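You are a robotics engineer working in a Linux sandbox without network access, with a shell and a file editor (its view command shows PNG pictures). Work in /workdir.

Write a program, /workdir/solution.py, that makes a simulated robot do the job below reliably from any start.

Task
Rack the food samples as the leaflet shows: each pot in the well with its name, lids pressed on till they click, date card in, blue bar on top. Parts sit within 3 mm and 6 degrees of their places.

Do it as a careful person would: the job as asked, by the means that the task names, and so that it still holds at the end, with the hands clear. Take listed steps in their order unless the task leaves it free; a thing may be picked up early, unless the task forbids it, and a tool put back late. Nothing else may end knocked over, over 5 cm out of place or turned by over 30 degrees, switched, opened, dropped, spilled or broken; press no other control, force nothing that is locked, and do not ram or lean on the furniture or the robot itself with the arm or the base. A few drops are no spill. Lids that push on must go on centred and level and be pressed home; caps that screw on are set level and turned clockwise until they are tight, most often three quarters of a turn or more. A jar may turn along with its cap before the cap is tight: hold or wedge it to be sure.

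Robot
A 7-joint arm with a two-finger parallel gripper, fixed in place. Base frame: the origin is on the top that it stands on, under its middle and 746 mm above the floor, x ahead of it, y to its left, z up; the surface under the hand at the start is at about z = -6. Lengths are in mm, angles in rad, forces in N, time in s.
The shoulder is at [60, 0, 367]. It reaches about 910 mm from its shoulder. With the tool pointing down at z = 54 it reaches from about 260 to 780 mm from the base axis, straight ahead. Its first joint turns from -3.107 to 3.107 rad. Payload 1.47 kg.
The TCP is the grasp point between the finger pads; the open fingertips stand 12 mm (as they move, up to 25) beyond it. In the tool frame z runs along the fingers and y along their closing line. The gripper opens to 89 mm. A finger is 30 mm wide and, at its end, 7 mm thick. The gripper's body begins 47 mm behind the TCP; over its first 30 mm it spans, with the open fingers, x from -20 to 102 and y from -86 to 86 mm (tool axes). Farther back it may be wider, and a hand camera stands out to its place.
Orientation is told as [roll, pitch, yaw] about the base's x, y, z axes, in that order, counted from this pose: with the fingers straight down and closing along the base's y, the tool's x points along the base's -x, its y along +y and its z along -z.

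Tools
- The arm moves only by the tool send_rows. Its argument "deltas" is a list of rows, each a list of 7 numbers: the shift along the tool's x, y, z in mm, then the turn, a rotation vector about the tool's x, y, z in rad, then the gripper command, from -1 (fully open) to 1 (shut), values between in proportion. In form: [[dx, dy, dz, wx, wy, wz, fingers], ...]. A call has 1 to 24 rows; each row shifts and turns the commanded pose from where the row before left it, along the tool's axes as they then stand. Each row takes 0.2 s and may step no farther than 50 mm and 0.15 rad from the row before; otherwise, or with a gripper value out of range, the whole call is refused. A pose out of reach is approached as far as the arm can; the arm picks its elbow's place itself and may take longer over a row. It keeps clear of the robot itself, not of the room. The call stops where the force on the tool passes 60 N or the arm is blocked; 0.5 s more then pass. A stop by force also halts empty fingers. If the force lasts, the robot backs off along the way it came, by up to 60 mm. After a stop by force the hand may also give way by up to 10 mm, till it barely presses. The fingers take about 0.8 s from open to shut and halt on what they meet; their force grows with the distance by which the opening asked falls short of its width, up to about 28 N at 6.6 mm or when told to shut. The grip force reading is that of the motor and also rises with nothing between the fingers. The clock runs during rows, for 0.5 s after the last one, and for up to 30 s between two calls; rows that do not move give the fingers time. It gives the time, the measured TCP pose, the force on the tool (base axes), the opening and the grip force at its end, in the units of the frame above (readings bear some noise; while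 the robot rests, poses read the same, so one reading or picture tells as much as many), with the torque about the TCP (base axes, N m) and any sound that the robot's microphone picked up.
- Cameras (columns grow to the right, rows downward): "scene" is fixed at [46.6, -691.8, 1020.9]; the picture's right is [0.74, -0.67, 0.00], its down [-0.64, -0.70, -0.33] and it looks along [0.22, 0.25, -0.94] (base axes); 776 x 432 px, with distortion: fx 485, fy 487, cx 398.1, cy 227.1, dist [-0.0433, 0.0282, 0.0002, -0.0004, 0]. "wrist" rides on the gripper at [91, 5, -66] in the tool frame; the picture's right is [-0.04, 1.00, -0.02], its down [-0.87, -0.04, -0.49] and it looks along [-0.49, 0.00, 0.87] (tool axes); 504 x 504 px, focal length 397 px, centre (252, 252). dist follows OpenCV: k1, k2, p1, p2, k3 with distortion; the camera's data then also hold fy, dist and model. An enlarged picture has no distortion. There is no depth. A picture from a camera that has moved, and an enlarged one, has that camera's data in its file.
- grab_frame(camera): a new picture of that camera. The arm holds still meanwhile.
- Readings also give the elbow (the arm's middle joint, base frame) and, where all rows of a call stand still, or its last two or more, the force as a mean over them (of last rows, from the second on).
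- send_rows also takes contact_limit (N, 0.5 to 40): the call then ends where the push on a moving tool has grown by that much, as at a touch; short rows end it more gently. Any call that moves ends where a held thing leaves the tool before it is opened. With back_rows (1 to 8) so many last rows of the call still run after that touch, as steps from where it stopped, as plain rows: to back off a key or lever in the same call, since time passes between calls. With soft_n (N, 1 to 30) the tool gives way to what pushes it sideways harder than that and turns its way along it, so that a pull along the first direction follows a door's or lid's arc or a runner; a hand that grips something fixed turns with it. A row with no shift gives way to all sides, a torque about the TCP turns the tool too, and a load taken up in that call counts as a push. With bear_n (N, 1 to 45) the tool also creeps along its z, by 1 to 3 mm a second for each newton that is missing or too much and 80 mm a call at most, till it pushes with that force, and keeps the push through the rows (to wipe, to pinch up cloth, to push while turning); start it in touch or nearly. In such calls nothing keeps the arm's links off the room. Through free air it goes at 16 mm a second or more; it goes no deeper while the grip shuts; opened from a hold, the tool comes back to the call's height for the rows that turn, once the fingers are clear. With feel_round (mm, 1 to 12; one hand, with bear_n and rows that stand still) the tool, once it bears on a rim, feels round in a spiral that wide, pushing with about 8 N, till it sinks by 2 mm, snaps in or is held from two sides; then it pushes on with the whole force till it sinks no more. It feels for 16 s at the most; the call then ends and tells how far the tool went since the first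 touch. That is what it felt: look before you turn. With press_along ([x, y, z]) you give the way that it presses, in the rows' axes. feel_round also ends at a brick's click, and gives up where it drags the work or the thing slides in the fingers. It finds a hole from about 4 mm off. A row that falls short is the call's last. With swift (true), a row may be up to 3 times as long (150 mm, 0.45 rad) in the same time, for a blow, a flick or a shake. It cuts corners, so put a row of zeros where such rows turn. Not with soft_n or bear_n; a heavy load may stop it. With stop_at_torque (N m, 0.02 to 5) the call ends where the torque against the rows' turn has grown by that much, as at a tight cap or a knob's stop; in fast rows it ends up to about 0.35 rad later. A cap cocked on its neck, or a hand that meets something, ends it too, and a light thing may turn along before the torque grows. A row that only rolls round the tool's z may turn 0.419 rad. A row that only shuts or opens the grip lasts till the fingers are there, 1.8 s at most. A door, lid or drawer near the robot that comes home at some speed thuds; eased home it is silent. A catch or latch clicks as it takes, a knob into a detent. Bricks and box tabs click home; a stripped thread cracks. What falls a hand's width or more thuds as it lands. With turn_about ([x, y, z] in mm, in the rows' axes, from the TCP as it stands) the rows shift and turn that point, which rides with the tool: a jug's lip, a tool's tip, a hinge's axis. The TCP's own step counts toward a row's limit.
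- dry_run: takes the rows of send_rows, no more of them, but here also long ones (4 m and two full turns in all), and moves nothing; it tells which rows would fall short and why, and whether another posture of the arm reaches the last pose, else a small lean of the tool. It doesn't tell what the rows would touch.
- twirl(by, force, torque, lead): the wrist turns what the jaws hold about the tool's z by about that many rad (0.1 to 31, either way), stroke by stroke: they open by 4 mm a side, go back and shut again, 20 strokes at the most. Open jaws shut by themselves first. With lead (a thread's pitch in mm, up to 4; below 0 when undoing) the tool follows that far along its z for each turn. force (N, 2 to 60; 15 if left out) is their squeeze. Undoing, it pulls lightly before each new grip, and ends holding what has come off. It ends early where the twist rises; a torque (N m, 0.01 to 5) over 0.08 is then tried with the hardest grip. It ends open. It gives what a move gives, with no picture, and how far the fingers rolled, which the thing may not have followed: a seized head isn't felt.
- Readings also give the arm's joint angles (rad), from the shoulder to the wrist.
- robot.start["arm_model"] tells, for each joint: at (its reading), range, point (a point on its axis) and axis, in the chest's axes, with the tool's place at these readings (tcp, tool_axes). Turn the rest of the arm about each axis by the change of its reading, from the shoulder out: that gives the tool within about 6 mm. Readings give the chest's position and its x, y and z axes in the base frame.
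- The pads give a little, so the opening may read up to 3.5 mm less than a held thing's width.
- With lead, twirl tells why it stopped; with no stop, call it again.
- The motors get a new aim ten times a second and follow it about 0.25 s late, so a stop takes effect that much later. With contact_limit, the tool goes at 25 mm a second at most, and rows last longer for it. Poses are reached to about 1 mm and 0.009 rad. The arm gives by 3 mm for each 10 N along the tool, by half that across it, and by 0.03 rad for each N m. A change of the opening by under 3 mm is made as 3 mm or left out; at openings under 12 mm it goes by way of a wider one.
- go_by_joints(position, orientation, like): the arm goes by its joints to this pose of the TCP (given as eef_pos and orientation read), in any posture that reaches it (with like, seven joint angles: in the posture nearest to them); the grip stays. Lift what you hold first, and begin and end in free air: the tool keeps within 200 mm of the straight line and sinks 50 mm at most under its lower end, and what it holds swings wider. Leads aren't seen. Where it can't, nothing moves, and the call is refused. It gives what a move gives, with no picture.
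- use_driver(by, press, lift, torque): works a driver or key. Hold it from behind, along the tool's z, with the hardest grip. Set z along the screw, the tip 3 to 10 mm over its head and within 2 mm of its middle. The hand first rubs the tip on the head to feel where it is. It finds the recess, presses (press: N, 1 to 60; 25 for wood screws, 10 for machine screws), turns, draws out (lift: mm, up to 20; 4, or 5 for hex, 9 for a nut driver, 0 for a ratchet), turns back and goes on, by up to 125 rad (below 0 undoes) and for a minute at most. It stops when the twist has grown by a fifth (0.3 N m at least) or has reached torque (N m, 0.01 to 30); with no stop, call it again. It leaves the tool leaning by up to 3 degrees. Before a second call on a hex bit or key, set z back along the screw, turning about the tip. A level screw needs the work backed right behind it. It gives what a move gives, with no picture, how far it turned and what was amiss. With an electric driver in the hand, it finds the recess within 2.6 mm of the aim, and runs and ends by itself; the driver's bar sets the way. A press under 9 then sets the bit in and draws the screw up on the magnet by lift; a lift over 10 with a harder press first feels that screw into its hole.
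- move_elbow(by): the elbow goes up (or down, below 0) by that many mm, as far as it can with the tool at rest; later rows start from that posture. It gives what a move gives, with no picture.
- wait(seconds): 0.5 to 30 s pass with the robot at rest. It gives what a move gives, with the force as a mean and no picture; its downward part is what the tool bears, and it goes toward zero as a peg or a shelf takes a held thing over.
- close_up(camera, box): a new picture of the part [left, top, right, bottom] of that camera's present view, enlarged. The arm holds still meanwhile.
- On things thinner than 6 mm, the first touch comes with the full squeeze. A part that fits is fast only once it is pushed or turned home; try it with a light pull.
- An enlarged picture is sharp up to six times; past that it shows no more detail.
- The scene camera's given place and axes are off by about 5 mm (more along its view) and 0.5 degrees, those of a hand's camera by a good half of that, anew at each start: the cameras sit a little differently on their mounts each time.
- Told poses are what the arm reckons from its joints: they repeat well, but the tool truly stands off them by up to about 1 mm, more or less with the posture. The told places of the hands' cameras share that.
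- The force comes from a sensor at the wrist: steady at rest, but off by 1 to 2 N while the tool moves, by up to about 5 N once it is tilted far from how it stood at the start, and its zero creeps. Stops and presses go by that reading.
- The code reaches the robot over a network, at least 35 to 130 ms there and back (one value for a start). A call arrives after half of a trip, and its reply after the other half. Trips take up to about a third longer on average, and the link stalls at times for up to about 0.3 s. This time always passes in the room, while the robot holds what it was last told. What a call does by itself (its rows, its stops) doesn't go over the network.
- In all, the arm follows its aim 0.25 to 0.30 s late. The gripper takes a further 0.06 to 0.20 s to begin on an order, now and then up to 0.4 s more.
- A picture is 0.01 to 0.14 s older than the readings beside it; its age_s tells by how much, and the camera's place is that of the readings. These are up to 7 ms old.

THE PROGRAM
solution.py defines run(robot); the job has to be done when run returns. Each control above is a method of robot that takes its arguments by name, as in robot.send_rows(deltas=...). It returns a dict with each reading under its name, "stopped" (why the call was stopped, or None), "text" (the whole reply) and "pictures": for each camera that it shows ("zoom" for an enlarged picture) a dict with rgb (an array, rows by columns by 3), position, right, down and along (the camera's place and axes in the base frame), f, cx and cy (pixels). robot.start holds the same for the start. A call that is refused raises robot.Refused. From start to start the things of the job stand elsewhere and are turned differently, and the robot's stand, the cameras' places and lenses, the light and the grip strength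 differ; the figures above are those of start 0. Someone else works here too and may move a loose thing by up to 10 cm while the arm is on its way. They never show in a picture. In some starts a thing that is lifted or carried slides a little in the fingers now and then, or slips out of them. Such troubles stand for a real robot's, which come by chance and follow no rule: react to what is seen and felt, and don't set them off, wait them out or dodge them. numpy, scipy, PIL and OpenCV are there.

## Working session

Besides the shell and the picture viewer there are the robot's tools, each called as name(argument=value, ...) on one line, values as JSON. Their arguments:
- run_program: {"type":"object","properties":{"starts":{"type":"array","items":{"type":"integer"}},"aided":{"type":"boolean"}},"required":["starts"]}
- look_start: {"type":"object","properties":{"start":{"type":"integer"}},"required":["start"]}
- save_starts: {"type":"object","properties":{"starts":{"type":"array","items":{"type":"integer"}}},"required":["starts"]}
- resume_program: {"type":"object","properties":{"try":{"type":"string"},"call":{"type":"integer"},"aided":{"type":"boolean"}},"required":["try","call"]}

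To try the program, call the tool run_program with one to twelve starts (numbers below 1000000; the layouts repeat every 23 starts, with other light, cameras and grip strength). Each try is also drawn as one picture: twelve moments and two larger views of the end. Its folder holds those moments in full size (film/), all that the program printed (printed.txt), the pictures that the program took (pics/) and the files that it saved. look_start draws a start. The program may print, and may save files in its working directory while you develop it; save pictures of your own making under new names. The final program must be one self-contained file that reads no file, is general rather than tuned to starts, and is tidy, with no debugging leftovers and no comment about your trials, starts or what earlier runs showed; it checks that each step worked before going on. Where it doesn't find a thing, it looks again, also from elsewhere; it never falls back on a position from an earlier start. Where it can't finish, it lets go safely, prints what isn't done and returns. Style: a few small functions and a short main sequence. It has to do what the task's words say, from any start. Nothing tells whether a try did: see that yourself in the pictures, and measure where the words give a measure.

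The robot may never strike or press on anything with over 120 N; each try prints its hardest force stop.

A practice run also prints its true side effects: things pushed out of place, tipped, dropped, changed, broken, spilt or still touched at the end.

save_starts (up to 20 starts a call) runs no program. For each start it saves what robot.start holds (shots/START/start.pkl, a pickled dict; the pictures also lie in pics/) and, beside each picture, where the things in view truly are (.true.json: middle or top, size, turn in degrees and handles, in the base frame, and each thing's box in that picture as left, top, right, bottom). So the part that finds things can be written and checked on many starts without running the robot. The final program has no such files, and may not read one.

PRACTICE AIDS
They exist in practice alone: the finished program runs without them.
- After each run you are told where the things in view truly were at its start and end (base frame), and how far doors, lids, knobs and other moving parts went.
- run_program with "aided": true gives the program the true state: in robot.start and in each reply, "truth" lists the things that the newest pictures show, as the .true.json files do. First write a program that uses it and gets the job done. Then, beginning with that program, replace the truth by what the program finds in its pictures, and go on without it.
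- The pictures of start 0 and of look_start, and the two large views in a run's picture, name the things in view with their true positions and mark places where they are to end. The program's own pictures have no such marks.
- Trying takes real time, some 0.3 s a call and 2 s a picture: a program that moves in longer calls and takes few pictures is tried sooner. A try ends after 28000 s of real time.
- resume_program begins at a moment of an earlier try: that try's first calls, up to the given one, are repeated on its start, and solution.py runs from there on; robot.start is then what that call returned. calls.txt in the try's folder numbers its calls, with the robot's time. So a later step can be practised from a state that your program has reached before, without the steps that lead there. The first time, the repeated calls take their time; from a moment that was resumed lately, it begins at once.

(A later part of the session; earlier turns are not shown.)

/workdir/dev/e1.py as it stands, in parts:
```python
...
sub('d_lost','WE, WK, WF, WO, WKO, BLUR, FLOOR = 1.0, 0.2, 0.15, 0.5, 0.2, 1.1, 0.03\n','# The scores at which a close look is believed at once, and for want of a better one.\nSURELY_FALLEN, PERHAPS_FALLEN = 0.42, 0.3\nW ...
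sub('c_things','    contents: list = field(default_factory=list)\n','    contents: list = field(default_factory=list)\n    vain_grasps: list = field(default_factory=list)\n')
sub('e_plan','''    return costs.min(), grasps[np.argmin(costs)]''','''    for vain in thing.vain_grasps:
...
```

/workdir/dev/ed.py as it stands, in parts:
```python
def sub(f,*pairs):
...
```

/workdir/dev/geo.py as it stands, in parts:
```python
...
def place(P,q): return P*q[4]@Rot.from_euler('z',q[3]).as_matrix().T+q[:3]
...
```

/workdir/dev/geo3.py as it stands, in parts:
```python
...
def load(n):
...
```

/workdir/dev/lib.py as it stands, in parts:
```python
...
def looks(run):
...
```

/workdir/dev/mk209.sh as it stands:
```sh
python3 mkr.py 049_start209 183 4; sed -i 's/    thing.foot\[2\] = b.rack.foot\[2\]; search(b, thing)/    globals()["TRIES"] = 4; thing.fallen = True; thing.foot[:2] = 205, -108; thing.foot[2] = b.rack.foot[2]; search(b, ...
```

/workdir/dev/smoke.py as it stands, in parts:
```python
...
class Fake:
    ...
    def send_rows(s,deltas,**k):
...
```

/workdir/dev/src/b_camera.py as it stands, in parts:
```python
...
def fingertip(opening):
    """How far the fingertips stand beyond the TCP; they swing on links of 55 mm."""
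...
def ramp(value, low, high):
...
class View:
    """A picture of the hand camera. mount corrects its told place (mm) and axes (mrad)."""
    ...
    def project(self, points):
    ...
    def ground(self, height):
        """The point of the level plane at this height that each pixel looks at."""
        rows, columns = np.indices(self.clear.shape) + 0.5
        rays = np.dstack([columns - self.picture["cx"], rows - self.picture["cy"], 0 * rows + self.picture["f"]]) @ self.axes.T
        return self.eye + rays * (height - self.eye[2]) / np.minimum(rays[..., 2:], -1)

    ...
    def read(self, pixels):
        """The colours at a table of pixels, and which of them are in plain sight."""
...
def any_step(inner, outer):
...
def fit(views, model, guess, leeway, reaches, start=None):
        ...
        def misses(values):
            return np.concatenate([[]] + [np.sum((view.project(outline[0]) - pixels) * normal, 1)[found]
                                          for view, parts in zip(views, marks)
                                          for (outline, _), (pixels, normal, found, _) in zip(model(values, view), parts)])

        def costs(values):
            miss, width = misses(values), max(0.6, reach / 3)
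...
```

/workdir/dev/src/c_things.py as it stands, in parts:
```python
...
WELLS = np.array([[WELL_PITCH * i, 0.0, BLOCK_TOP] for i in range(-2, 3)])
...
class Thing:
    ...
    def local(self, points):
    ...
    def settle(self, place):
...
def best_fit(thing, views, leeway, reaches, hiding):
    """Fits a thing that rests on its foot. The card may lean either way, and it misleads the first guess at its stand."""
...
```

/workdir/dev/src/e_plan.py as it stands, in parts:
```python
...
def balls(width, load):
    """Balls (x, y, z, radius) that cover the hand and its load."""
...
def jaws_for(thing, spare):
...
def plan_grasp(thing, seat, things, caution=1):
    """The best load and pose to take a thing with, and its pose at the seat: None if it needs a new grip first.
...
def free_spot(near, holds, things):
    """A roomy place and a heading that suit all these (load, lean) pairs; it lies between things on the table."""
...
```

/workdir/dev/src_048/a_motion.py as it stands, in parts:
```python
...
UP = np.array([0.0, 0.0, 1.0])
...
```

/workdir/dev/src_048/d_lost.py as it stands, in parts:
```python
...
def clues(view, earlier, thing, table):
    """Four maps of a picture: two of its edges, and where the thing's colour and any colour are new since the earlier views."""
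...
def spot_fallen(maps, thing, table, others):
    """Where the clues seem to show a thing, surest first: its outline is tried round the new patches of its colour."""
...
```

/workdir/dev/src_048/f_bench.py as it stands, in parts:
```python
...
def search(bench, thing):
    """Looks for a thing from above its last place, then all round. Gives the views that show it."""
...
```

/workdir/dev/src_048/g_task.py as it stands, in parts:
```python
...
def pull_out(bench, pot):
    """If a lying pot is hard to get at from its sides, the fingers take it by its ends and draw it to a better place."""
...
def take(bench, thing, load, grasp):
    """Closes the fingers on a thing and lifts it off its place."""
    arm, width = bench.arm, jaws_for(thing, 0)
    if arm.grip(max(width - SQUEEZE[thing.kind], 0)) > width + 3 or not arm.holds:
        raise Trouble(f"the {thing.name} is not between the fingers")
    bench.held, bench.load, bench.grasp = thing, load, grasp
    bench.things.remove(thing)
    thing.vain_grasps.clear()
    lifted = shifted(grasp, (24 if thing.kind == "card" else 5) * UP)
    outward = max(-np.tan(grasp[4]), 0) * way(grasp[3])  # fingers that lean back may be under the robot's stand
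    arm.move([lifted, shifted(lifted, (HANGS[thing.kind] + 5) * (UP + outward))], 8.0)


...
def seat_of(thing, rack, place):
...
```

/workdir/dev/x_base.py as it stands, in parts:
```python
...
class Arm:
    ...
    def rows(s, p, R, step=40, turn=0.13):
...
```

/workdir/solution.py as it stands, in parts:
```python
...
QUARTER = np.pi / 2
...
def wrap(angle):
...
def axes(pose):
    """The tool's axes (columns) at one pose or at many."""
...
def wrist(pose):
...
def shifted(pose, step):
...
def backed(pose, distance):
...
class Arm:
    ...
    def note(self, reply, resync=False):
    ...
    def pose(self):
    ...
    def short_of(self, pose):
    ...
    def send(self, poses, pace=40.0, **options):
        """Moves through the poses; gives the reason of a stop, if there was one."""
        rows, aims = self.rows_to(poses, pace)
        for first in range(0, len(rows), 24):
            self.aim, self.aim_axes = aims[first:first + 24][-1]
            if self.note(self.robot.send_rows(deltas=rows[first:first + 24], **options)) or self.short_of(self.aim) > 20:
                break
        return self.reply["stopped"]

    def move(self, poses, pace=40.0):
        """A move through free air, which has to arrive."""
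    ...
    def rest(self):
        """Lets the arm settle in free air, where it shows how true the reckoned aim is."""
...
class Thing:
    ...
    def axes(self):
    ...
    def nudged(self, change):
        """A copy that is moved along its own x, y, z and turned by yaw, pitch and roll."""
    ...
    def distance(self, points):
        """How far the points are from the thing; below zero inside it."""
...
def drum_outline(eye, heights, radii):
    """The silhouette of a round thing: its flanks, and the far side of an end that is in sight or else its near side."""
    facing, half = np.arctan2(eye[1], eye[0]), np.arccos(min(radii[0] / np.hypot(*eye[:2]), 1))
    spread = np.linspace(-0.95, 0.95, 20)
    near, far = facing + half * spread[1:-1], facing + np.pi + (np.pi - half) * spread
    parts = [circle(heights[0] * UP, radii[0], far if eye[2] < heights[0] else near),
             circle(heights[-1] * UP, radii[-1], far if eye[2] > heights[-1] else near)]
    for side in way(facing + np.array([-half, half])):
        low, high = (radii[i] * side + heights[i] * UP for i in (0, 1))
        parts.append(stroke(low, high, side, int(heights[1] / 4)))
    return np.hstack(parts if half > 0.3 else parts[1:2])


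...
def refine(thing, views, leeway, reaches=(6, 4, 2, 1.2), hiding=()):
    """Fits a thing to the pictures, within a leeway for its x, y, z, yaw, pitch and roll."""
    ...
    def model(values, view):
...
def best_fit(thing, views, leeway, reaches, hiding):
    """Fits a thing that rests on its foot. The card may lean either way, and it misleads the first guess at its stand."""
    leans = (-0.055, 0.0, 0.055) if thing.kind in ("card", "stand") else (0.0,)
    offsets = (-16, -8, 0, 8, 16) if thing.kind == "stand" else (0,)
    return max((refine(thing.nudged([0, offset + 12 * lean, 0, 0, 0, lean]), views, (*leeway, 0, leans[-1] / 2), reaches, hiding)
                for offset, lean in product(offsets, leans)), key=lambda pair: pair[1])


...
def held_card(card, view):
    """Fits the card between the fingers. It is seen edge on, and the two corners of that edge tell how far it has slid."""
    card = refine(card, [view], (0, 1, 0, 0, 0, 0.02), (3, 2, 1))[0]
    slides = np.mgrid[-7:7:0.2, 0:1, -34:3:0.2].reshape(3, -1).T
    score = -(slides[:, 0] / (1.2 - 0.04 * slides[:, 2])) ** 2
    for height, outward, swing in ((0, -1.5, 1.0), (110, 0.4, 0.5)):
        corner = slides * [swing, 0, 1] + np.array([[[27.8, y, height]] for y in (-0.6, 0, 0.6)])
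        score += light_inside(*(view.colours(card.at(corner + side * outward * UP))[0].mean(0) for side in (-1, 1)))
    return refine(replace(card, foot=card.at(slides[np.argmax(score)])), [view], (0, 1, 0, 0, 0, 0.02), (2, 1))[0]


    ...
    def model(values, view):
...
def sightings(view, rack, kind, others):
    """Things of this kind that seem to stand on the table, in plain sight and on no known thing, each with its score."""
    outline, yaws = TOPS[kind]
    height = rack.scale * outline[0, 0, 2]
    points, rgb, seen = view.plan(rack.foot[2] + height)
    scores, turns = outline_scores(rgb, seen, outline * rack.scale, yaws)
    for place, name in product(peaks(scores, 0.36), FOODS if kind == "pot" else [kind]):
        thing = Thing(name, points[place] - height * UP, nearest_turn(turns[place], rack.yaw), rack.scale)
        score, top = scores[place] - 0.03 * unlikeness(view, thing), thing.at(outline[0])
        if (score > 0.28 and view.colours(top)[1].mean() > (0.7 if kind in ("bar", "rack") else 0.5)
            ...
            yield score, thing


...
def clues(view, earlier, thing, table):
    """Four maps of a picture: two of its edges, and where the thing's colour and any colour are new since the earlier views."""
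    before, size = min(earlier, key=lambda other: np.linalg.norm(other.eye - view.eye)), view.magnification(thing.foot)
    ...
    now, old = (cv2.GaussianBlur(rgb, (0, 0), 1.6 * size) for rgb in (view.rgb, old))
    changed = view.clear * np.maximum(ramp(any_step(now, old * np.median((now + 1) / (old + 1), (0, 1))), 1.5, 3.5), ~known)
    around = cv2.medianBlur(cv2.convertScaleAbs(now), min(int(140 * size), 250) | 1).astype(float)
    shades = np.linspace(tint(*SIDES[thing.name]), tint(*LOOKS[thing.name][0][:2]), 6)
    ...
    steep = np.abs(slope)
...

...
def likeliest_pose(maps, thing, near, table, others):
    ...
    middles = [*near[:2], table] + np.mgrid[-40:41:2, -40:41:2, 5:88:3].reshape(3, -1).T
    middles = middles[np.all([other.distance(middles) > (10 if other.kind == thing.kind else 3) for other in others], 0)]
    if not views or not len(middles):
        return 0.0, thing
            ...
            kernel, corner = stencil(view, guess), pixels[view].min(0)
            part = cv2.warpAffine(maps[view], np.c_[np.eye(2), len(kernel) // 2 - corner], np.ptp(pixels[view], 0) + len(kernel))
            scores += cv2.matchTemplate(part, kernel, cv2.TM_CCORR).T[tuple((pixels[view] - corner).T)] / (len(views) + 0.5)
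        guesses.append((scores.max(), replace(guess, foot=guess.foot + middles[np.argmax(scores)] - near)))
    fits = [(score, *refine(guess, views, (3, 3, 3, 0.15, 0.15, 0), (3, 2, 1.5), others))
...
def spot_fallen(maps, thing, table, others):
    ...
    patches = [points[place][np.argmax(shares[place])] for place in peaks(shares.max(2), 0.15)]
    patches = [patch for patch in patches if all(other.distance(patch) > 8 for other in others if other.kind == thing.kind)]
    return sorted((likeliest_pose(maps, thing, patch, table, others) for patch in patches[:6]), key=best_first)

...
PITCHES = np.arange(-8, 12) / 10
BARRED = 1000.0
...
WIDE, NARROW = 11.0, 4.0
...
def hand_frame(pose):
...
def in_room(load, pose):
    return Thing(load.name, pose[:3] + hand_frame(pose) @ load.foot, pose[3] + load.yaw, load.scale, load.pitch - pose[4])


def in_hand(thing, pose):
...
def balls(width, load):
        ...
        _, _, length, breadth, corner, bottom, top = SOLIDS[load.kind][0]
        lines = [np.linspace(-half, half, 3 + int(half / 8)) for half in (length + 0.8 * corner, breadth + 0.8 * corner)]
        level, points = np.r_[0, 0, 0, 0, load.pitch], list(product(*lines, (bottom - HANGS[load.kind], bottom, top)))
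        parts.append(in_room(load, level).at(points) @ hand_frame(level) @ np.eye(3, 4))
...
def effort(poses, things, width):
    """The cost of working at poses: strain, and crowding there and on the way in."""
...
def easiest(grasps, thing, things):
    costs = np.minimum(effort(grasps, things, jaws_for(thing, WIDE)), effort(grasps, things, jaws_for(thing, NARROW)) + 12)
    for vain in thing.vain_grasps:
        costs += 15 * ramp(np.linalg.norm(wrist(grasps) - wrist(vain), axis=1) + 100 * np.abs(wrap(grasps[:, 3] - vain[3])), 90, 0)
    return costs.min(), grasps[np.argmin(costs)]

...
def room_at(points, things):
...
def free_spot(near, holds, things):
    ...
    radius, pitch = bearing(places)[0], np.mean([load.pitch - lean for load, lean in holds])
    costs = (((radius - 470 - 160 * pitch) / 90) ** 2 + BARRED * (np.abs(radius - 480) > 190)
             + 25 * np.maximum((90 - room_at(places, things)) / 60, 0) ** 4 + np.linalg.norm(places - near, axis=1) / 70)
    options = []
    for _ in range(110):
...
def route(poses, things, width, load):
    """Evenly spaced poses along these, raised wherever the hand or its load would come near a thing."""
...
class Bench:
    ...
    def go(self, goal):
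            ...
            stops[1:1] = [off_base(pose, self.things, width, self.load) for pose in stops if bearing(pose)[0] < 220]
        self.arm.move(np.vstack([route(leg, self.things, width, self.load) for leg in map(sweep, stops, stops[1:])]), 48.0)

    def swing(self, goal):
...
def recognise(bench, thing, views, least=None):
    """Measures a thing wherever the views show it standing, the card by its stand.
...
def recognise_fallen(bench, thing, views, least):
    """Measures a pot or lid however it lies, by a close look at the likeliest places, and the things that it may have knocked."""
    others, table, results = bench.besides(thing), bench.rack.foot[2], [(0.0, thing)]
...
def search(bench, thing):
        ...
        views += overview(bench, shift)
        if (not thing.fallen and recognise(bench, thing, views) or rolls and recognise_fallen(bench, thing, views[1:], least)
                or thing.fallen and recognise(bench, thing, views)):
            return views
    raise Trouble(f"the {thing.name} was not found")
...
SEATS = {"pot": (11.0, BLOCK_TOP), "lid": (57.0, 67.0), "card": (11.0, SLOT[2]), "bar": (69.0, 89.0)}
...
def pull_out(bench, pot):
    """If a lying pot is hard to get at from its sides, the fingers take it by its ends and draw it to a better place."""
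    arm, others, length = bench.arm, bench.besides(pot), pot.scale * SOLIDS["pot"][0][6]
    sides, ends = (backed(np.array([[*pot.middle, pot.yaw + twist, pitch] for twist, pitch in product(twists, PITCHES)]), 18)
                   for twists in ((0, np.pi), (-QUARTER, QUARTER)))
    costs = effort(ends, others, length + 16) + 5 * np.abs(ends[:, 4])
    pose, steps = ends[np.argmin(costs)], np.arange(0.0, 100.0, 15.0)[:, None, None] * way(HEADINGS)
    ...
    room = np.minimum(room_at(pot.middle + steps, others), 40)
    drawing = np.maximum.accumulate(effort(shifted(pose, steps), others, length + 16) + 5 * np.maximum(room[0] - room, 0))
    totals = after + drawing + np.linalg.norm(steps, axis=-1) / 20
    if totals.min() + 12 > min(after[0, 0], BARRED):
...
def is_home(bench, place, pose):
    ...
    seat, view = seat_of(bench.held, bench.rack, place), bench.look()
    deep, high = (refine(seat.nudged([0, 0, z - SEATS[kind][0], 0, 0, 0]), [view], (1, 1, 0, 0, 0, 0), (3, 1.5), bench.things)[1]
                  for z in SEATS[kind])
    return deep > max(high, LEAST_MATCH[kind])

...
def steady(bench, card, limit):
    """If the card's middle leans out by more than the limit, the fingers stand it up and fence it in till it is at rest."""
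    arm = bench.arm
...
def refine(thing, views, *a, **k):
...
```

```bash
cd /workdir/dev && cat > t84.py <<'E'
import glob,re,collections,numpy as np
D=collections.defaultdict(list)
for f in sorted(glob.glob('/workdir/runs/04[0-9]_*/log.txt')):
    T=open(f).read(); m=re.search(r'cal .* ([01]\.\d+) \[',T)
    if not m: continue
    s=float(m.group(1)); Ls=T.split('\n'); tilt=0
    for i,l in enumerate(Ls):
        m=re.match(r'  -> err.* tilt ([-\d.]+)/',l)
        if m: tilt=abs(float(m.group(1)))
        m=re.match(r'take (stew|rice|peas|beetroot|custard)',l)
        if m:
            w=re.search(r' w([\d.]+)/(\d+)',Ls[i+1]); D[m.group(1)=='custard',tilt>30].append((round(float(w.group(1))-42*s+4.5,1),int(w.group(2)),'!' if 'not between' in Ls[i+2] else ''))
for k,v in D.items():
    A=np.array([x[:2] for x in v]); print('custard,lying',k,len(v),np.percentile(A[:,0],[0,5,25,50,95,100]),np.percentile(A[:,1],[0,5,25,50,95,100]),sum(x[2]=='!' for x in v))
    if k[1]: print('   ',' '.join(f'{a}/{b}{c}' for a,b,c in sorted(v)[:45]))
E
python3 t84.py
```

```text
custard,lying (False, False) 426 [-0.5  2.5  3.   3.6  4.2 21. ] [ 0.    5.   18.   18.   20.75 23.  ] 18
custard,lying (True, False) 92 [1.8 2.1 2.5 2.7 3.5 3.5] [ 4.  4.  6.  8. 11. 13.] 0
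custard,lying (False, True) 141 [-0.4  2.6  3.2  3.7  4.5  5.3] [ 0.  6. 17. 18. 19. 21.] 3
    -0.4/0! 0.0/0! 0.2/0! 1.8/18 2.0/18 2.0/18 2.6/16 2.6/17 2.6/18 2.7/16 2.7/16 2.7/19 2.8/16 2.8/17 2.9/5 2.9/6 2.9/6 3.0/16 3.0/16 3.0/17 3.0/17 3.0/17 3.0/17 3.0/17 3.0/19 3.1/16 3.1/16 3.1/16 3.1/16 3.1/16 3.1/17 3.1/19 3.1/19 3.2/16 3.2/16 3.2/16 3.2/16 3.2/17 3.2/17 3.2/17 3.2/17 3.2/17 3.2/19 3.2/19 3.2/19
custard,lying (True, True) 37 [0.  0.1 2.5 2.8 3.8 6.2] [ 0.   0.   6.   7.  11.4 17. ] 4
    0.0/0! 0.1/0! 0.1/0! 0.1/0! 1.5/3 1.8/3 2.0/8 2.3/7 2.5/6 2.5/6 2.5/7 2.5/9 2.6/6 2.6/7 2.6/7 2.6/7 2.6/8 2.7/6 2.8/6 2.8/7 2.8/8 2.9/6 2.9/10 3.0/7 3.0/8 3.2/10 3.3/10 3.4/6 3.4/8 3.4/9 3.5/8 3.5/8 3.7/7 3.7/8 3.8/11 3.8/13 6.2/17
```

```bash
cd /workdir/dev && python3 - <<'E'
from ed import *
sub('g_task','''    arm, width = bench.arm, jaws_for(thing, 0)
''','''    arm, width = bench.arm, jaws_for(thing, 0)
    if thing.kind == "pot" and load.local(-fingertip(width) * UP)[2] < 22:  # a pot is slimmer below its collar
        width -= 2.8
''')
E
sh mk209.sh
```

```text
1718 ../solution.py
```

resume_program(try="048_start209", call=159, aided=true)

```text
start 209: the program ran to its end; ended at 542 s after 174 calls; force stops 0; side effects: none; picture: runs/051_start209/film.png
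truly, at the start (base frame, mm): sample rack middle [202.0, -401.0, 40.0], turned -92.0 degrees; stew sample pot middle [75.0, -154.0, 23.0], turned -6.0 degrees; rice sample pot middle [345.0, -162.0, 23.0], turned 45.0 degrees; peas sample pot middle [315.0, -300.0, 23.0], turned -69.0 degrees; beetroot sample pot middle [108.0, -248.0, 23.0], turned -74.0 degrees; custard sample pot middle [201.0, -103.0, 23.0], turned -81.0 degrees; date card middle [321.0, -550.0, 55.0], turned -94.0 degrees; keeper bar middle [11.0, -497.0, 10.0], turned -106.0 degrees; pot lid middle [280.0, -643.0, 1.0], turned -123.0 degrees; pot lid middle [147.0, -764.0, 1.0], turned 53.0 degrees; pot lid middle [54.0, -625.0, 1.0], turned 96.0 degrees; pot lid middle [346.0, -720.0, 1.0], turned -61.0 degrees; pot lid middle [343.0, -391.0, 1.0], turned 61.0 degrees; card stand middle [319.0, -550.0, 6.0], turned -94.0 degrees; leaflet middle [501.0, -297.0, 131.0], turned -98.0 degrees
truly, at the end (base frame, mm): sample rack middle [202.0, -401.0, 40.0], turned -92.0 degrees; stew sample pot middle [208.0, -281.0, 34.0], turned -67.0 degrees; rice sample pot middle [207.0, -342.0, 34.0], turned -8.0 degrees; peas sample pot middle [204.0, -402.0, 34.0], turned -116.0 degrees; beetroot sample pot middle [201.0, -460.0, 34.0], turned -91.0 degrees; custard sample pot middle [200.0, -521.0, 34.0], turned -137.0 degrees; date card middle [321.0, -550.0, 55.0], turned -94.0 degrees; keeper bar middle [11.0, -497.0, 10.0], turned -106.0 degrees; pot lid middle [280.0, -643.0, 1.0], turned -123.0 degrees; pot lid middle [147.0, -764.0, 1.0], turned 53.0 degrees; pot lid middle [54.0, -625.0, 1.0], turned 96.0 degrees; pot lid middle [346.0, -720.0, 1.0], turned -61.0 degrees; pot lid middle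 [349.0, -391.0, 1.0], turned 62.0 degrees; card stand middle [319.0, -550.0, 6.0], turned -94.0 degrees; leaflet middle [501.0, -297.0, 131.0], turned -98.0 degrees
```

```bash
cd /workdir/dev; awk '/^approach/{p=1} p' ../runs/051_start209/log.txt | grep -v 'refine\|look \|go_b\| send 1 ' | sed 's/ q\[.*\]//' | cut -c1-200 | head -90
```

```text
approach custard custard
plan_grasp custard custard
  -> [174.93 -105.46 29.02 5.76 -0.7] stretch 274 spin 0.2 regrasp
    #49 send 16  t314 [213.9 -127.4 82.5] [-0.0 -0.7 2.62] F[-1.0 0.0 -0.0] w65.9/0  
recognise custard
  -> err[-4.5 1.0 1.9] tilt 90.6/0.0 true 89
reach_round custard
    #53 send 13 {'contact_limit': 8.0} t318 [177.9 -107.2 28.9] [-0.0 -0.7 2.62] F[-1.0 -0.0 -0.0] w65.9/0  
take custard custard
    #55 send 6  t322 [199.9 -118.6 64.5] [-0.0 -0.7 2.62] F[-0.0 0.0 -1.0] w39.3/12  
set_down
    #56 send 24  t329 [325.2 -233.2 60.8] [0.0 -0.7 -2.05] F[-1.0 -0.0 -1.0] w39.3/13  
    #57 send 4  t330 [336.0 -256.6 61.0] [-0.0 -0.71 -1.83] F[-1.0 0.0 -1.0] w39.3/12  
lower
    #58 send 16 {'contact_limit': 4.0} t334 [336.4 -256.4 29.0] [-0.0 -0.71 -1.83] F[-1.0 0.0 0.0] w39.3/13  STOP stopped in row 16: the force on the tool changed by as much as was asked; the commande
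  -> above 0.2
release
    #60 send 5  t337 [347.8 -212.7 82.4] [-0.0 -0.71 -1.83] F[-1.0 -0.0 -0.0] w55.6/0  
    #63 send 24  t345 [469.8 -304.8 561.2] [0.0 -0.0 2.5] F[-0.0 0.0 -0.0] w65.5/0  
    #64 send 5  t346 [468.8 -304.1 345.2] [0.0 -0.0 2.51] F[-0.0 -0.0 0.0] w65.5/0  
    #66 send 21  t352 [305.9 -369.4 73.4] [0.0 0.85 -1.83] F[-0.0 0.0 0.0] w65.5/0  
reach_round custard
    #68 send 13 {'contact_limit': 8.0} t356 [319.6 -317.7 27.2] [0.0 0.85 -1.83] F[0.0 1.0 -0.0] w65.5/0  
take custard custard
    #70 send 5  t360 [318.9 -317.8 61.4] [0.0 0.85 -1.83] F[0.0 0.0 -1.0] w41.2/7  
set_down
    #71 send 24  t365 [331.5 -275.6 113.8] [0.0 -0.72 -1.83] F[-1.0 -0.0 -1.0] w41.2/7  
lower
    #73 send 24 {'contact_limit': 4.0} t371 [331.2 -276.8 54.3] [-0.0 -0.72 -1.83] F[-1.0 0.0 -1.0] w41.2/8  
  -> above -5.7
release
    #76 send 5  t375 [341.5 -233.6 105.1] [-0.0 -0.72 -1.83] F[-1.0 0.0 -0.0] w55.6/0  
approach custard custard
plan_grasp custard custard
  -> [327.9 -286.63 50.25 -0.79 0.0] stretch 324 spin 0.0 
    #79 send 18  t381 [452.1 -325.8 344.9] [0.0 0.0 2.44] F[-0.0 0.0 -0.0] w65.9/0  
    #81 send 9  t385 [327.1 -286.2 120.1] [-0.0 0.0 2.35] F[-0.0 0.0 -0.0] w65.5/0  
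      moved custard sample pot [149.0, -89.0, 15.0] [327.0, -289.0, 23.0] tilt 0
recognise custard
  -> err[-0.7 -0.9 1.2] tilt 0.0/0.0 true 0
reach_round custard
    #85 send 13 {'contact_limit': 8.0} t390 [327.6 -289.9 50.4] [-0.0 0.0 2.35] F[-0.0 -0.0 -0.0] w65.9/0  
  -> in place custard [0.1 -0.3 0.0] 0.79 err[-0.7 -0.9 1.2] tilt 0.0/0.0 true 0
take custard custard
    #89 send 5  t394 [327.2 -290.0 85.0] [-0.0 0.0 2.35] F[-0.0 -0.0 -1.0] w40.7/7  
insert
    #90 send 18  t396 [314.1 -430.8 104.8] [-0.0 -0.0 1.98] F[-0.0 0.0 -0.0] w38.9/0  STOP stopped in row 9: the held thing left the tool; the commanded pose is now the measured one
!! TROUBLE in insert the hand did not arrive (stopped in row 9: the held thing left the tool; the commanded pose is now the measured one)
recover
release
    #92 send 5  t399 [314.6 -430.9 174.5] [-0.0 -0.0 1.98] F[-0.0 0.0 -0.0] w55.6/0  
search rack
    #94 send 7  t402 [318.8 -439.2 345.6] [-0.0 0.0 2.1] F[-0.0 0.0 -0.0] w55.6/0  
      moved custard sample pot [327.0, -289.0, 23.0] [299.0, -390.0, 28.0] tilt 26
recognise rack
  -> err[1.2 -0.0 1.1] tilt 0.0/0.0 true 0 dyaw -0.1
search custard
!! fallen custard 0.73 err[0.5 1.5 5.3] tilt 24.1/0.0 true 26 0.71 err[0.6 1.4 1.8] tilt 26.0/0.0 true 26
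recognise lid
  -> err[0.5 0.6 1.1] tilt 0.0/0.0 true 0
recognise card
recognise stand
  -> err[0.9 -0.6 1.6] tilt 0.0/-3.3 true 0 dyaw 0.8
  -> err[1.0 -3.1 1.1] tilt 0.0/0.0 true 3 dyaw 0.8
approach custard custard
plan_grasp custard custard
  -> [288.64 -390.83 65.41 6.23 0.0] stretch 381 spin 1.0 regrasp
    #142 send 10  t493 [288.3 -390.5 134.9] [0.0 0.0 3.09] F[-0.0 0.0 -0.0] w65.5/0  
recognise custard
  -> err[-0.0 0.8 1.8] tilt 26.0/0.0 true 26
reach_round custard
    #146 send 13 {'contact_limit': 8.0} t498 [289.9 -390.8 65.4] [0.0 0.0 3.1] F[-1.0 0.0 0.0] w65.5/0  
take custard custard
    #148 send 5  t501 [289.5 -390.4 100.6] [-0.0 0.0 3.1] F[-0.0 0.0 -0.0] w41.2/7  
set_down
    #149 send 21  t507 [329.9 -313.9 95.4] [-0.0 -0.46 1.83] F[0.0 -0.0 -1.0] w41.2/8  
lower
    #150 send 17 {'contact_limit': 4.0} t510 [329.2 -313.8 62.5] [-0.0 -0.46 1.83] F[-0.0 0.0 -0.0] w40.7/7  STOP stopped in row 15: the force on the tool changed by as much as was asked; the commande
  -> above 2.0
release
    #152 send 5  t513 [337.6 -343.6 125.6] [0.0 -0.46 1.83] F[-0.0 0.0 0.0] w55.6/0  
approach custard custard
plan_grasp custard custard
  -> [327.41 -307.09 50.25 -0.79 0.0] stretch 338 spin 0.1 
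    #155 send 8  t518 [328.2 -306.8 120.1] [-0.0 -0.0 2.35] F[-0.0 -0.0 -0.0] w65.5/0  
      moved custard sample pot [299.0, -390.0, 28.0] [327.0, -304.0, 23.0] tilt 0
recognise custard
  -> err[0.6 -0.4 1.2] tilt 0.0/0.0 true 0
reach_round custard
    #159 send 13 {'contact_limit': 8.0} t522 [327.4 -304.8 50.4] [-0.0 -0.0 2.35] F[-0.0 -0.0 -1.0] w65.5/0  
```

```bash
cd /workdir/dev && cp -r src src_051 && python3 - <<'E'
from ed import *
sub('a_motion','''            if self.note(self.robot.send_rows(deltas=rows[first:first + 24], **options)) or self.short_of(self.aim) > 20:
''','''            stopped = self.note(self.robot.send_rows(deltas=rows[first:first + 24], **options))
            if stopped or self.short_of(self.aim) > 20:
''')
sub('b_camera','''        rays = np.dstack([columns - self.picture["cx"], rows - self.picture["cy"], 0 * rows + self.picture["f"]]) @ self.axes.T
''','''        cx, cy, f = (self.picture[key] for key in ("cx", "cy", "f"))
        rays = np.dstack([columns - cx, rows - cy, 0 * rows + f]) @ self.axes.T
''','''            return np.concatenate([[]] + [np.sum((view.project(outline[0]) - pixels) * normal, 1)[found]
                                          for view, parts in zip(views, marks)
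                                          for (outline, _), (pixels, normal, found, _) in zip(model(values, view), parts)])
''','''            return np.concatenate([[]] + [
                np.sum((view.project(outline[0]) - pixels) * normal, 1)[found]
                for view, parts in zip(views, marks)
                for (outline, _), (pixels, normal, found, _) in zip(model(values, view), parts)])
''')
sub('c_things','"""The silhouette of a round thing: its flanks, and the far side of an end that is in sight or else its near side."""',
'"""The silhouette of a round thing: its flanks, the far side of an end in sight, the near side of a hidden one."""',
'"""Fits a thing that rests on its foot. The card may lean either way, and it misleads the first guess at its stand."""',
'"""Fits a standing thing. The card may lean either way, and it misleads the first guess at its stand."""',
'''    return max((refine(thing.nudged([0, offset + 12 * lean, 0, 0, 0, lean]), views, (*leeway, 0, leans[-1] / 2), reaches, hiding)
                for offset, lean in product(offsets, leans)), key=lambda pair: pair[1])
''','''    guesses = [thing.nudged([0, offset + 12 * lean, 0, 0, 0, lean]) for offset, lean in product(offsets, leans)]
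    return max((refine(guess, views, (*leeway, 0, leans[-1] / 2), reaches, hiding) for guess in guesses),
               key=lambda pair: pair[1])
''','"""Fits the card between the fingers. It is seen edge on, and the two corners of that edge tell how far it has slid."""',
'"""Fits the card between the fingers. It is seen edge on; the corners of that edge tell how far it has slid."""')
sub('d_find','"""Things of this kind that seem to stand on the table, in plain sight and on no known thing, each with its score."""',
'"""Scored guesses at things of this kind that stand on the table, in plain sight and on no known thing."""')
sub('d_lost','"""Four maps of a picture: two of its edges, and where the thing\'s colour and any colour are new since the earlier views."""',
'"""Four maps of a picture: two of its edges, where the thing\'s colour is new, and where any colour is new."""',
'''    changed = view.clear * np.maximum(ramp(any_step(now, old * np.median((now + 1) / (old + 1), (0, 1))), 1.5, 3.5), ~known)
''','''    gain = np.median((now + 1) / (old + 1), (0, 1))
    changed = view.clear * np.maximum(ramp(any_step(now, old * gain), 1.5, 3.5), ~known)
''','''    middles = middles[np.all([other.distance(middles) > (10 if other.kind == thing.kind else 3) for other in others], 0)]
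''','''    free = [other.distance(middles) > (10 if other.kind == thing.kind else 3) for other in others]
    middles = middles[np.all(free, 0)]
''','''            part = cv2.warpAffine(maps[view], np.c_[np.eye(2), len(kernel) // 2 - corner], np.ptp(pixels[view], 0) + len(kernel))
            scores += cv2.matchTemplate(part, kernel, cv2.TM_CCORR).T[tuple((pixels[view] - corner).T)] / (len(views) + 0.5)
''','''            shift, size = np.c_[np.eye(2), len(kernel) // 2 - corner], np.ptp(pixels[view], 0) + len(kernel)
            response = cv2.matchTemplate(cv2.warpAffine(maps[view], shift, size), kernel, cv2.TM_CCORR)
            scores += response.T[tuple((pixels[view] - corner).T)] / (len(views) + 0.5)
''','''    patches = [patch for patch in patches if all(other.distance(patch) > 8 for other in others if other.kind == thing.kind)]
''','''    fellows = [other for other in others if other.kind == thing.kind]
    patches = [patch for patch in patches if all(other.distance(patch) > 8 for other in fellows)]
''')
sub('e_plan','''    return Thing(load.name, pose[:3] + hand_frame(pose) @ load.foot, pose[3] + load.yaw, load.scale, load.pitch - pose[4])
''','''    return Thing(load.name, pose[:3] + hand_frame(pose) @ load.foot, pose[3] + load.yaw, load.scale,
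                 load.pitch - pose[4])
''','''        lines = [np.linspace(-half, half, 3 + int(half / 8)) for half in (length + 0.8 * corner, breadth + 0.8 * corner)]
''','''        lines = [np.linspace(-half, half, 3 + int(half / 8)) for half in np.add([length, breadth], 0.8 * corner)]
''','''    costs = np.minimum(effort(grasps, things, jaws_for(thing, WIDE)), effort(grasps, things, jaws_for(thing, NARROW)) + 12)
    for vain in thing.vain_grasps:
        costs += 15 * ramp(np.linalg.norm(wrist(grasps) - wrist(vain), axis=1) + 100 * np.abs(wrap(grasps[:, 3] - vain[3])), 90, 0)
''','''    """The cost of the easiest grasp, and that grasp; one that is like an earlier, vain one costs more."""
    wide, narrow = (effort(grasps, things, jaws_for(thing, spare)) for spare in (WIDE, NARROW))
    costs = np.minimum(wide, narrow + 12)
    for vain in thing.vain_grasps:
        unlike = np.linalg.norm(wrist(grasps) - wrist(vain), axis=1) + 100 * np.abs(wrap(grasps[:, 3] - vain[3]))
        costs += 15 * ramp(unlike, 90, 0)
''','''    costs = (((radius - 470 - 160 * pitch) / 90) ** 2 + BARRED * (np.abs(radius - 480) > 190)
             + 25 * np.maximum((90 - room_at(places, things)) / 60, 0) ** 4 + np.linalg.norm(places - near, axis=1) / 70)
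''','''    costs = ((radius - 470 - 160 * pitch) / 90) ** 2 + BARRED * (np.abs(radius - 480) > 190)
    costs += 25 * np.maximum(1.5 - room_at(places, things) / 60, 0) ** 4 + np.linalg.norm(places - near, axis=1) / 70
''')
sub('f_bench','''        self.arm.move(np.vstack([route(leg, self.things, width, self.load) for leg in map(sweep, stops, stops[1:])]), 48.0)
''','''        legs = [route(leg, self.things, width, self.load) for leg in map(sweep, stops, stops[1:])]
        self.arm.move(np.vstack(legs), 48.0)
''','"""Measures a pot or lid however it lies, by a close look at the likeliest places, and the things that it may have knocked."""',
'"""Measures a pot or lid however it lies, by close looks at the likeliest places, and then its neighbours."""',
'''        if (not thing.fallen and recognise(bench, thing, views) or rolls and recognise_fallen(bench, thing, views[1:], least)
''','''        if (not thing.fallen and recognise(bench, thing, views)
                or rolls and recognise_fallen(bench, thing, views[1:], least)
''')
sub('g_task','"""If a lying pot is hard to get at from its sides, the fingers take it by its ends and draw it to a better place."""',
'"""If a lying pot is hard to get at from its sides, takes it by its ends and draws it to a better place."""',
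'''    sides, ends = (backed(np.array([[*pot.middle, pot.yaw + twist, pitch] for twist, pitch in product(twists, PITCHES)]), 18)
                   for twists in ((0, np.pi), (-QUARTER, QUARTER)))
''','''    sides, ends = (backed(np.array([[*pot.middle, yaw, pitch] for yaw, pitch in product(yaws, PITCHES)]), 18)
                   for yaws in pot.yaw + np.array([[0, np.pi], [-QUARTER, QUARTER]]))
''','''    drawing = np.maximum.accumulate(effort(shifted(pose, steps), others, length + 16) + 5 * np.maximum(room[0] - room, 0))
    totals = after + drawing + np.linalg''','''    drawing = effort(shifted(pose, steps), others, length + 16) + 5 * np.maximum(room[0] - room, 0)
    totals = after + np.maximum.accumulate(drawing) + np.linalg''',
'''    deep, high = (refine(seat.nudged([0, 0, z - SEATS[kind][0], 0, 0, 0]), [view], (1, 1, 0, 0, 0, 0), (3, 1.5), bench.things)[1]
                  for z in SEATS[kind])
''','''    guesses = [seat.nudged([0, 0, z - SEATS[kind][0], 0, 0, 0]) for z in SEATS[kind]]
    deep, high = (refine(guess, [view], (1, 1, 0, 0, 0, 0), (3, 1.5), bench.things)[1] for guess in guesses)
''','"""If the card\'s middle leans out by more than the limit, the fingers stand it up and fence it in till it is at rest."""',
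'"""If the card\'s middle leans out by more than the limit, stands it up and fences it in till it is at rest."""')
p='src/b_camera.py'; s=open(p).read(); open(p,'w').write(s.rstrip('\n')+'\n')
E
./mk.sh final; awk 'length>120{print length": "$0}' ../solution.py; python3 - <<'E'
import re
s=open('/workdir/solution.py').read(); print(len(re.findall(r'\n\n\n\n',s)), re.findall(r'.*(?:DEV|_err|\bL\(|truth|pickle|open\().*',s))
E
python3 smoke.py 2>&1 | tail -3; sed -n 30,60p smoke.py
```

```text
1648 ../solution.py
0 []
Stopped: the rice is not in its place. Not done: pots, lids, date card, bar.
smoke done
            for t,d in old: t.__dict__.update(d)
        return val()
    G[name]=g
np.random.seed(1)
force('recognise',lambda:np.random.rand()>.15); force('recognise_fallen',lambda:True); force('follow_rack',lambda:1.); force('shows_seated',lambda:np.random.rand()>.2); force('is_home',lambda:np.random.rand()>.5)
G['run'](Fake()); print('smoke done')
```

```bash
cd /workdir/dev && cat > t85.py <<'E'
import glob,pickle,sys,numpy as np,cv2,types
np.set_printoptions(suppress=True,precision=3,linewidth=200)
P=pickle.load(open('/workdir/runs/051_start209/looks.pkl','rb')); E=pickle.load(open('/workdir/runs/049_start209/looks.pkl','rb'))[7:13]
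for d in sys.argv[1:]:
    G={'__name__':'__main__'}; exec(''.join(l for f in sorted(glob.glob(d+'/*.py')) for l in open(f) if not l.endswith('# DEV\n')),G); g=types.SimpleNamespace(**G)
    mk=lambda p:g.View(dict(p,tcp=p['at'],rgb=cv2.imdecode(p['png'],1)),p['axes'],p['opening'],p['mount'],p['white'])
    th=[g.Thing(**t) for t in P[1]['things']]; t=th.pop(); early=[mk(p) for p in E]; table=th[1].foot[2]
    maps={v:g.clues(v,early,t,table) for v in map(mk,P[1:7])}
    s,f=g.spot_fallen(maps,t,table,th)[0]; print(s,f.foot,f.yaw,f.pitch); t.settle(f); t.vain_grasps=[np.r_[175,-105,29,5.76,-.7]]
    load,grasp,_=g.plan_grasp(t,g.seat_of(t,th[1],g.WELLS[4]),th,2); print(grasp,g.free_spot(np.r_[t.foot[:2],table],[(load,g.QUARTER*np.sign(load.pitch))],th))
    st=[o for o in th if o.name=='stand'][0]; print(g.best_fit(st,list(maps),(8,8,0,.15),(10,6),[])[0].foot, g.balls(40,load).sum())
    log=[]; rec=lambda *a:log.append(np.sum(a[0])) and None
    arm=types.SimpleNamespace(grip=rec,touch=rec,send=rec,at=np.zeros(3),pose=np.zeros(5)); b=types.SimpleNamespace(arm=arm,besides=lambda t:th,ease_elbow=rec,go=rec)
    for yaw in (0,.8,1.6,2.4):
        t.foot=np.r_[190,-60,14.]; t.yaw=yaw; g.pull_out(b,t)
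    print(len(log),sum(log))
E
python3 t85.py src_051 src
```

```text
0.637035909681264 [ 174.179 -104.319   13.898] 2.6503918785902045 1.4366178211491774
[ 170.947 -102.59    29.61     5.792   -0.4  ] (array([ 328.411, -284.682,   -4.842]), np.float64(-1.3089969389957472))
[ 317.175 -550.849   -4.842] 1095.8808779639724
8 1143.683521202191
0.637035909681264 [ 174.179 -104.319   13.898] 2.6503918785902045 1.4366178211491774
[ 170.947 -102.59    29.61     5.792   -0.4  ] (array([ 328.411, -284.682,   -4.842]), np.float64(-1.3089969389957472))
[ 317.175 -550.849   -4.842] 1095.8808779639724
8 1143.683521202191
```

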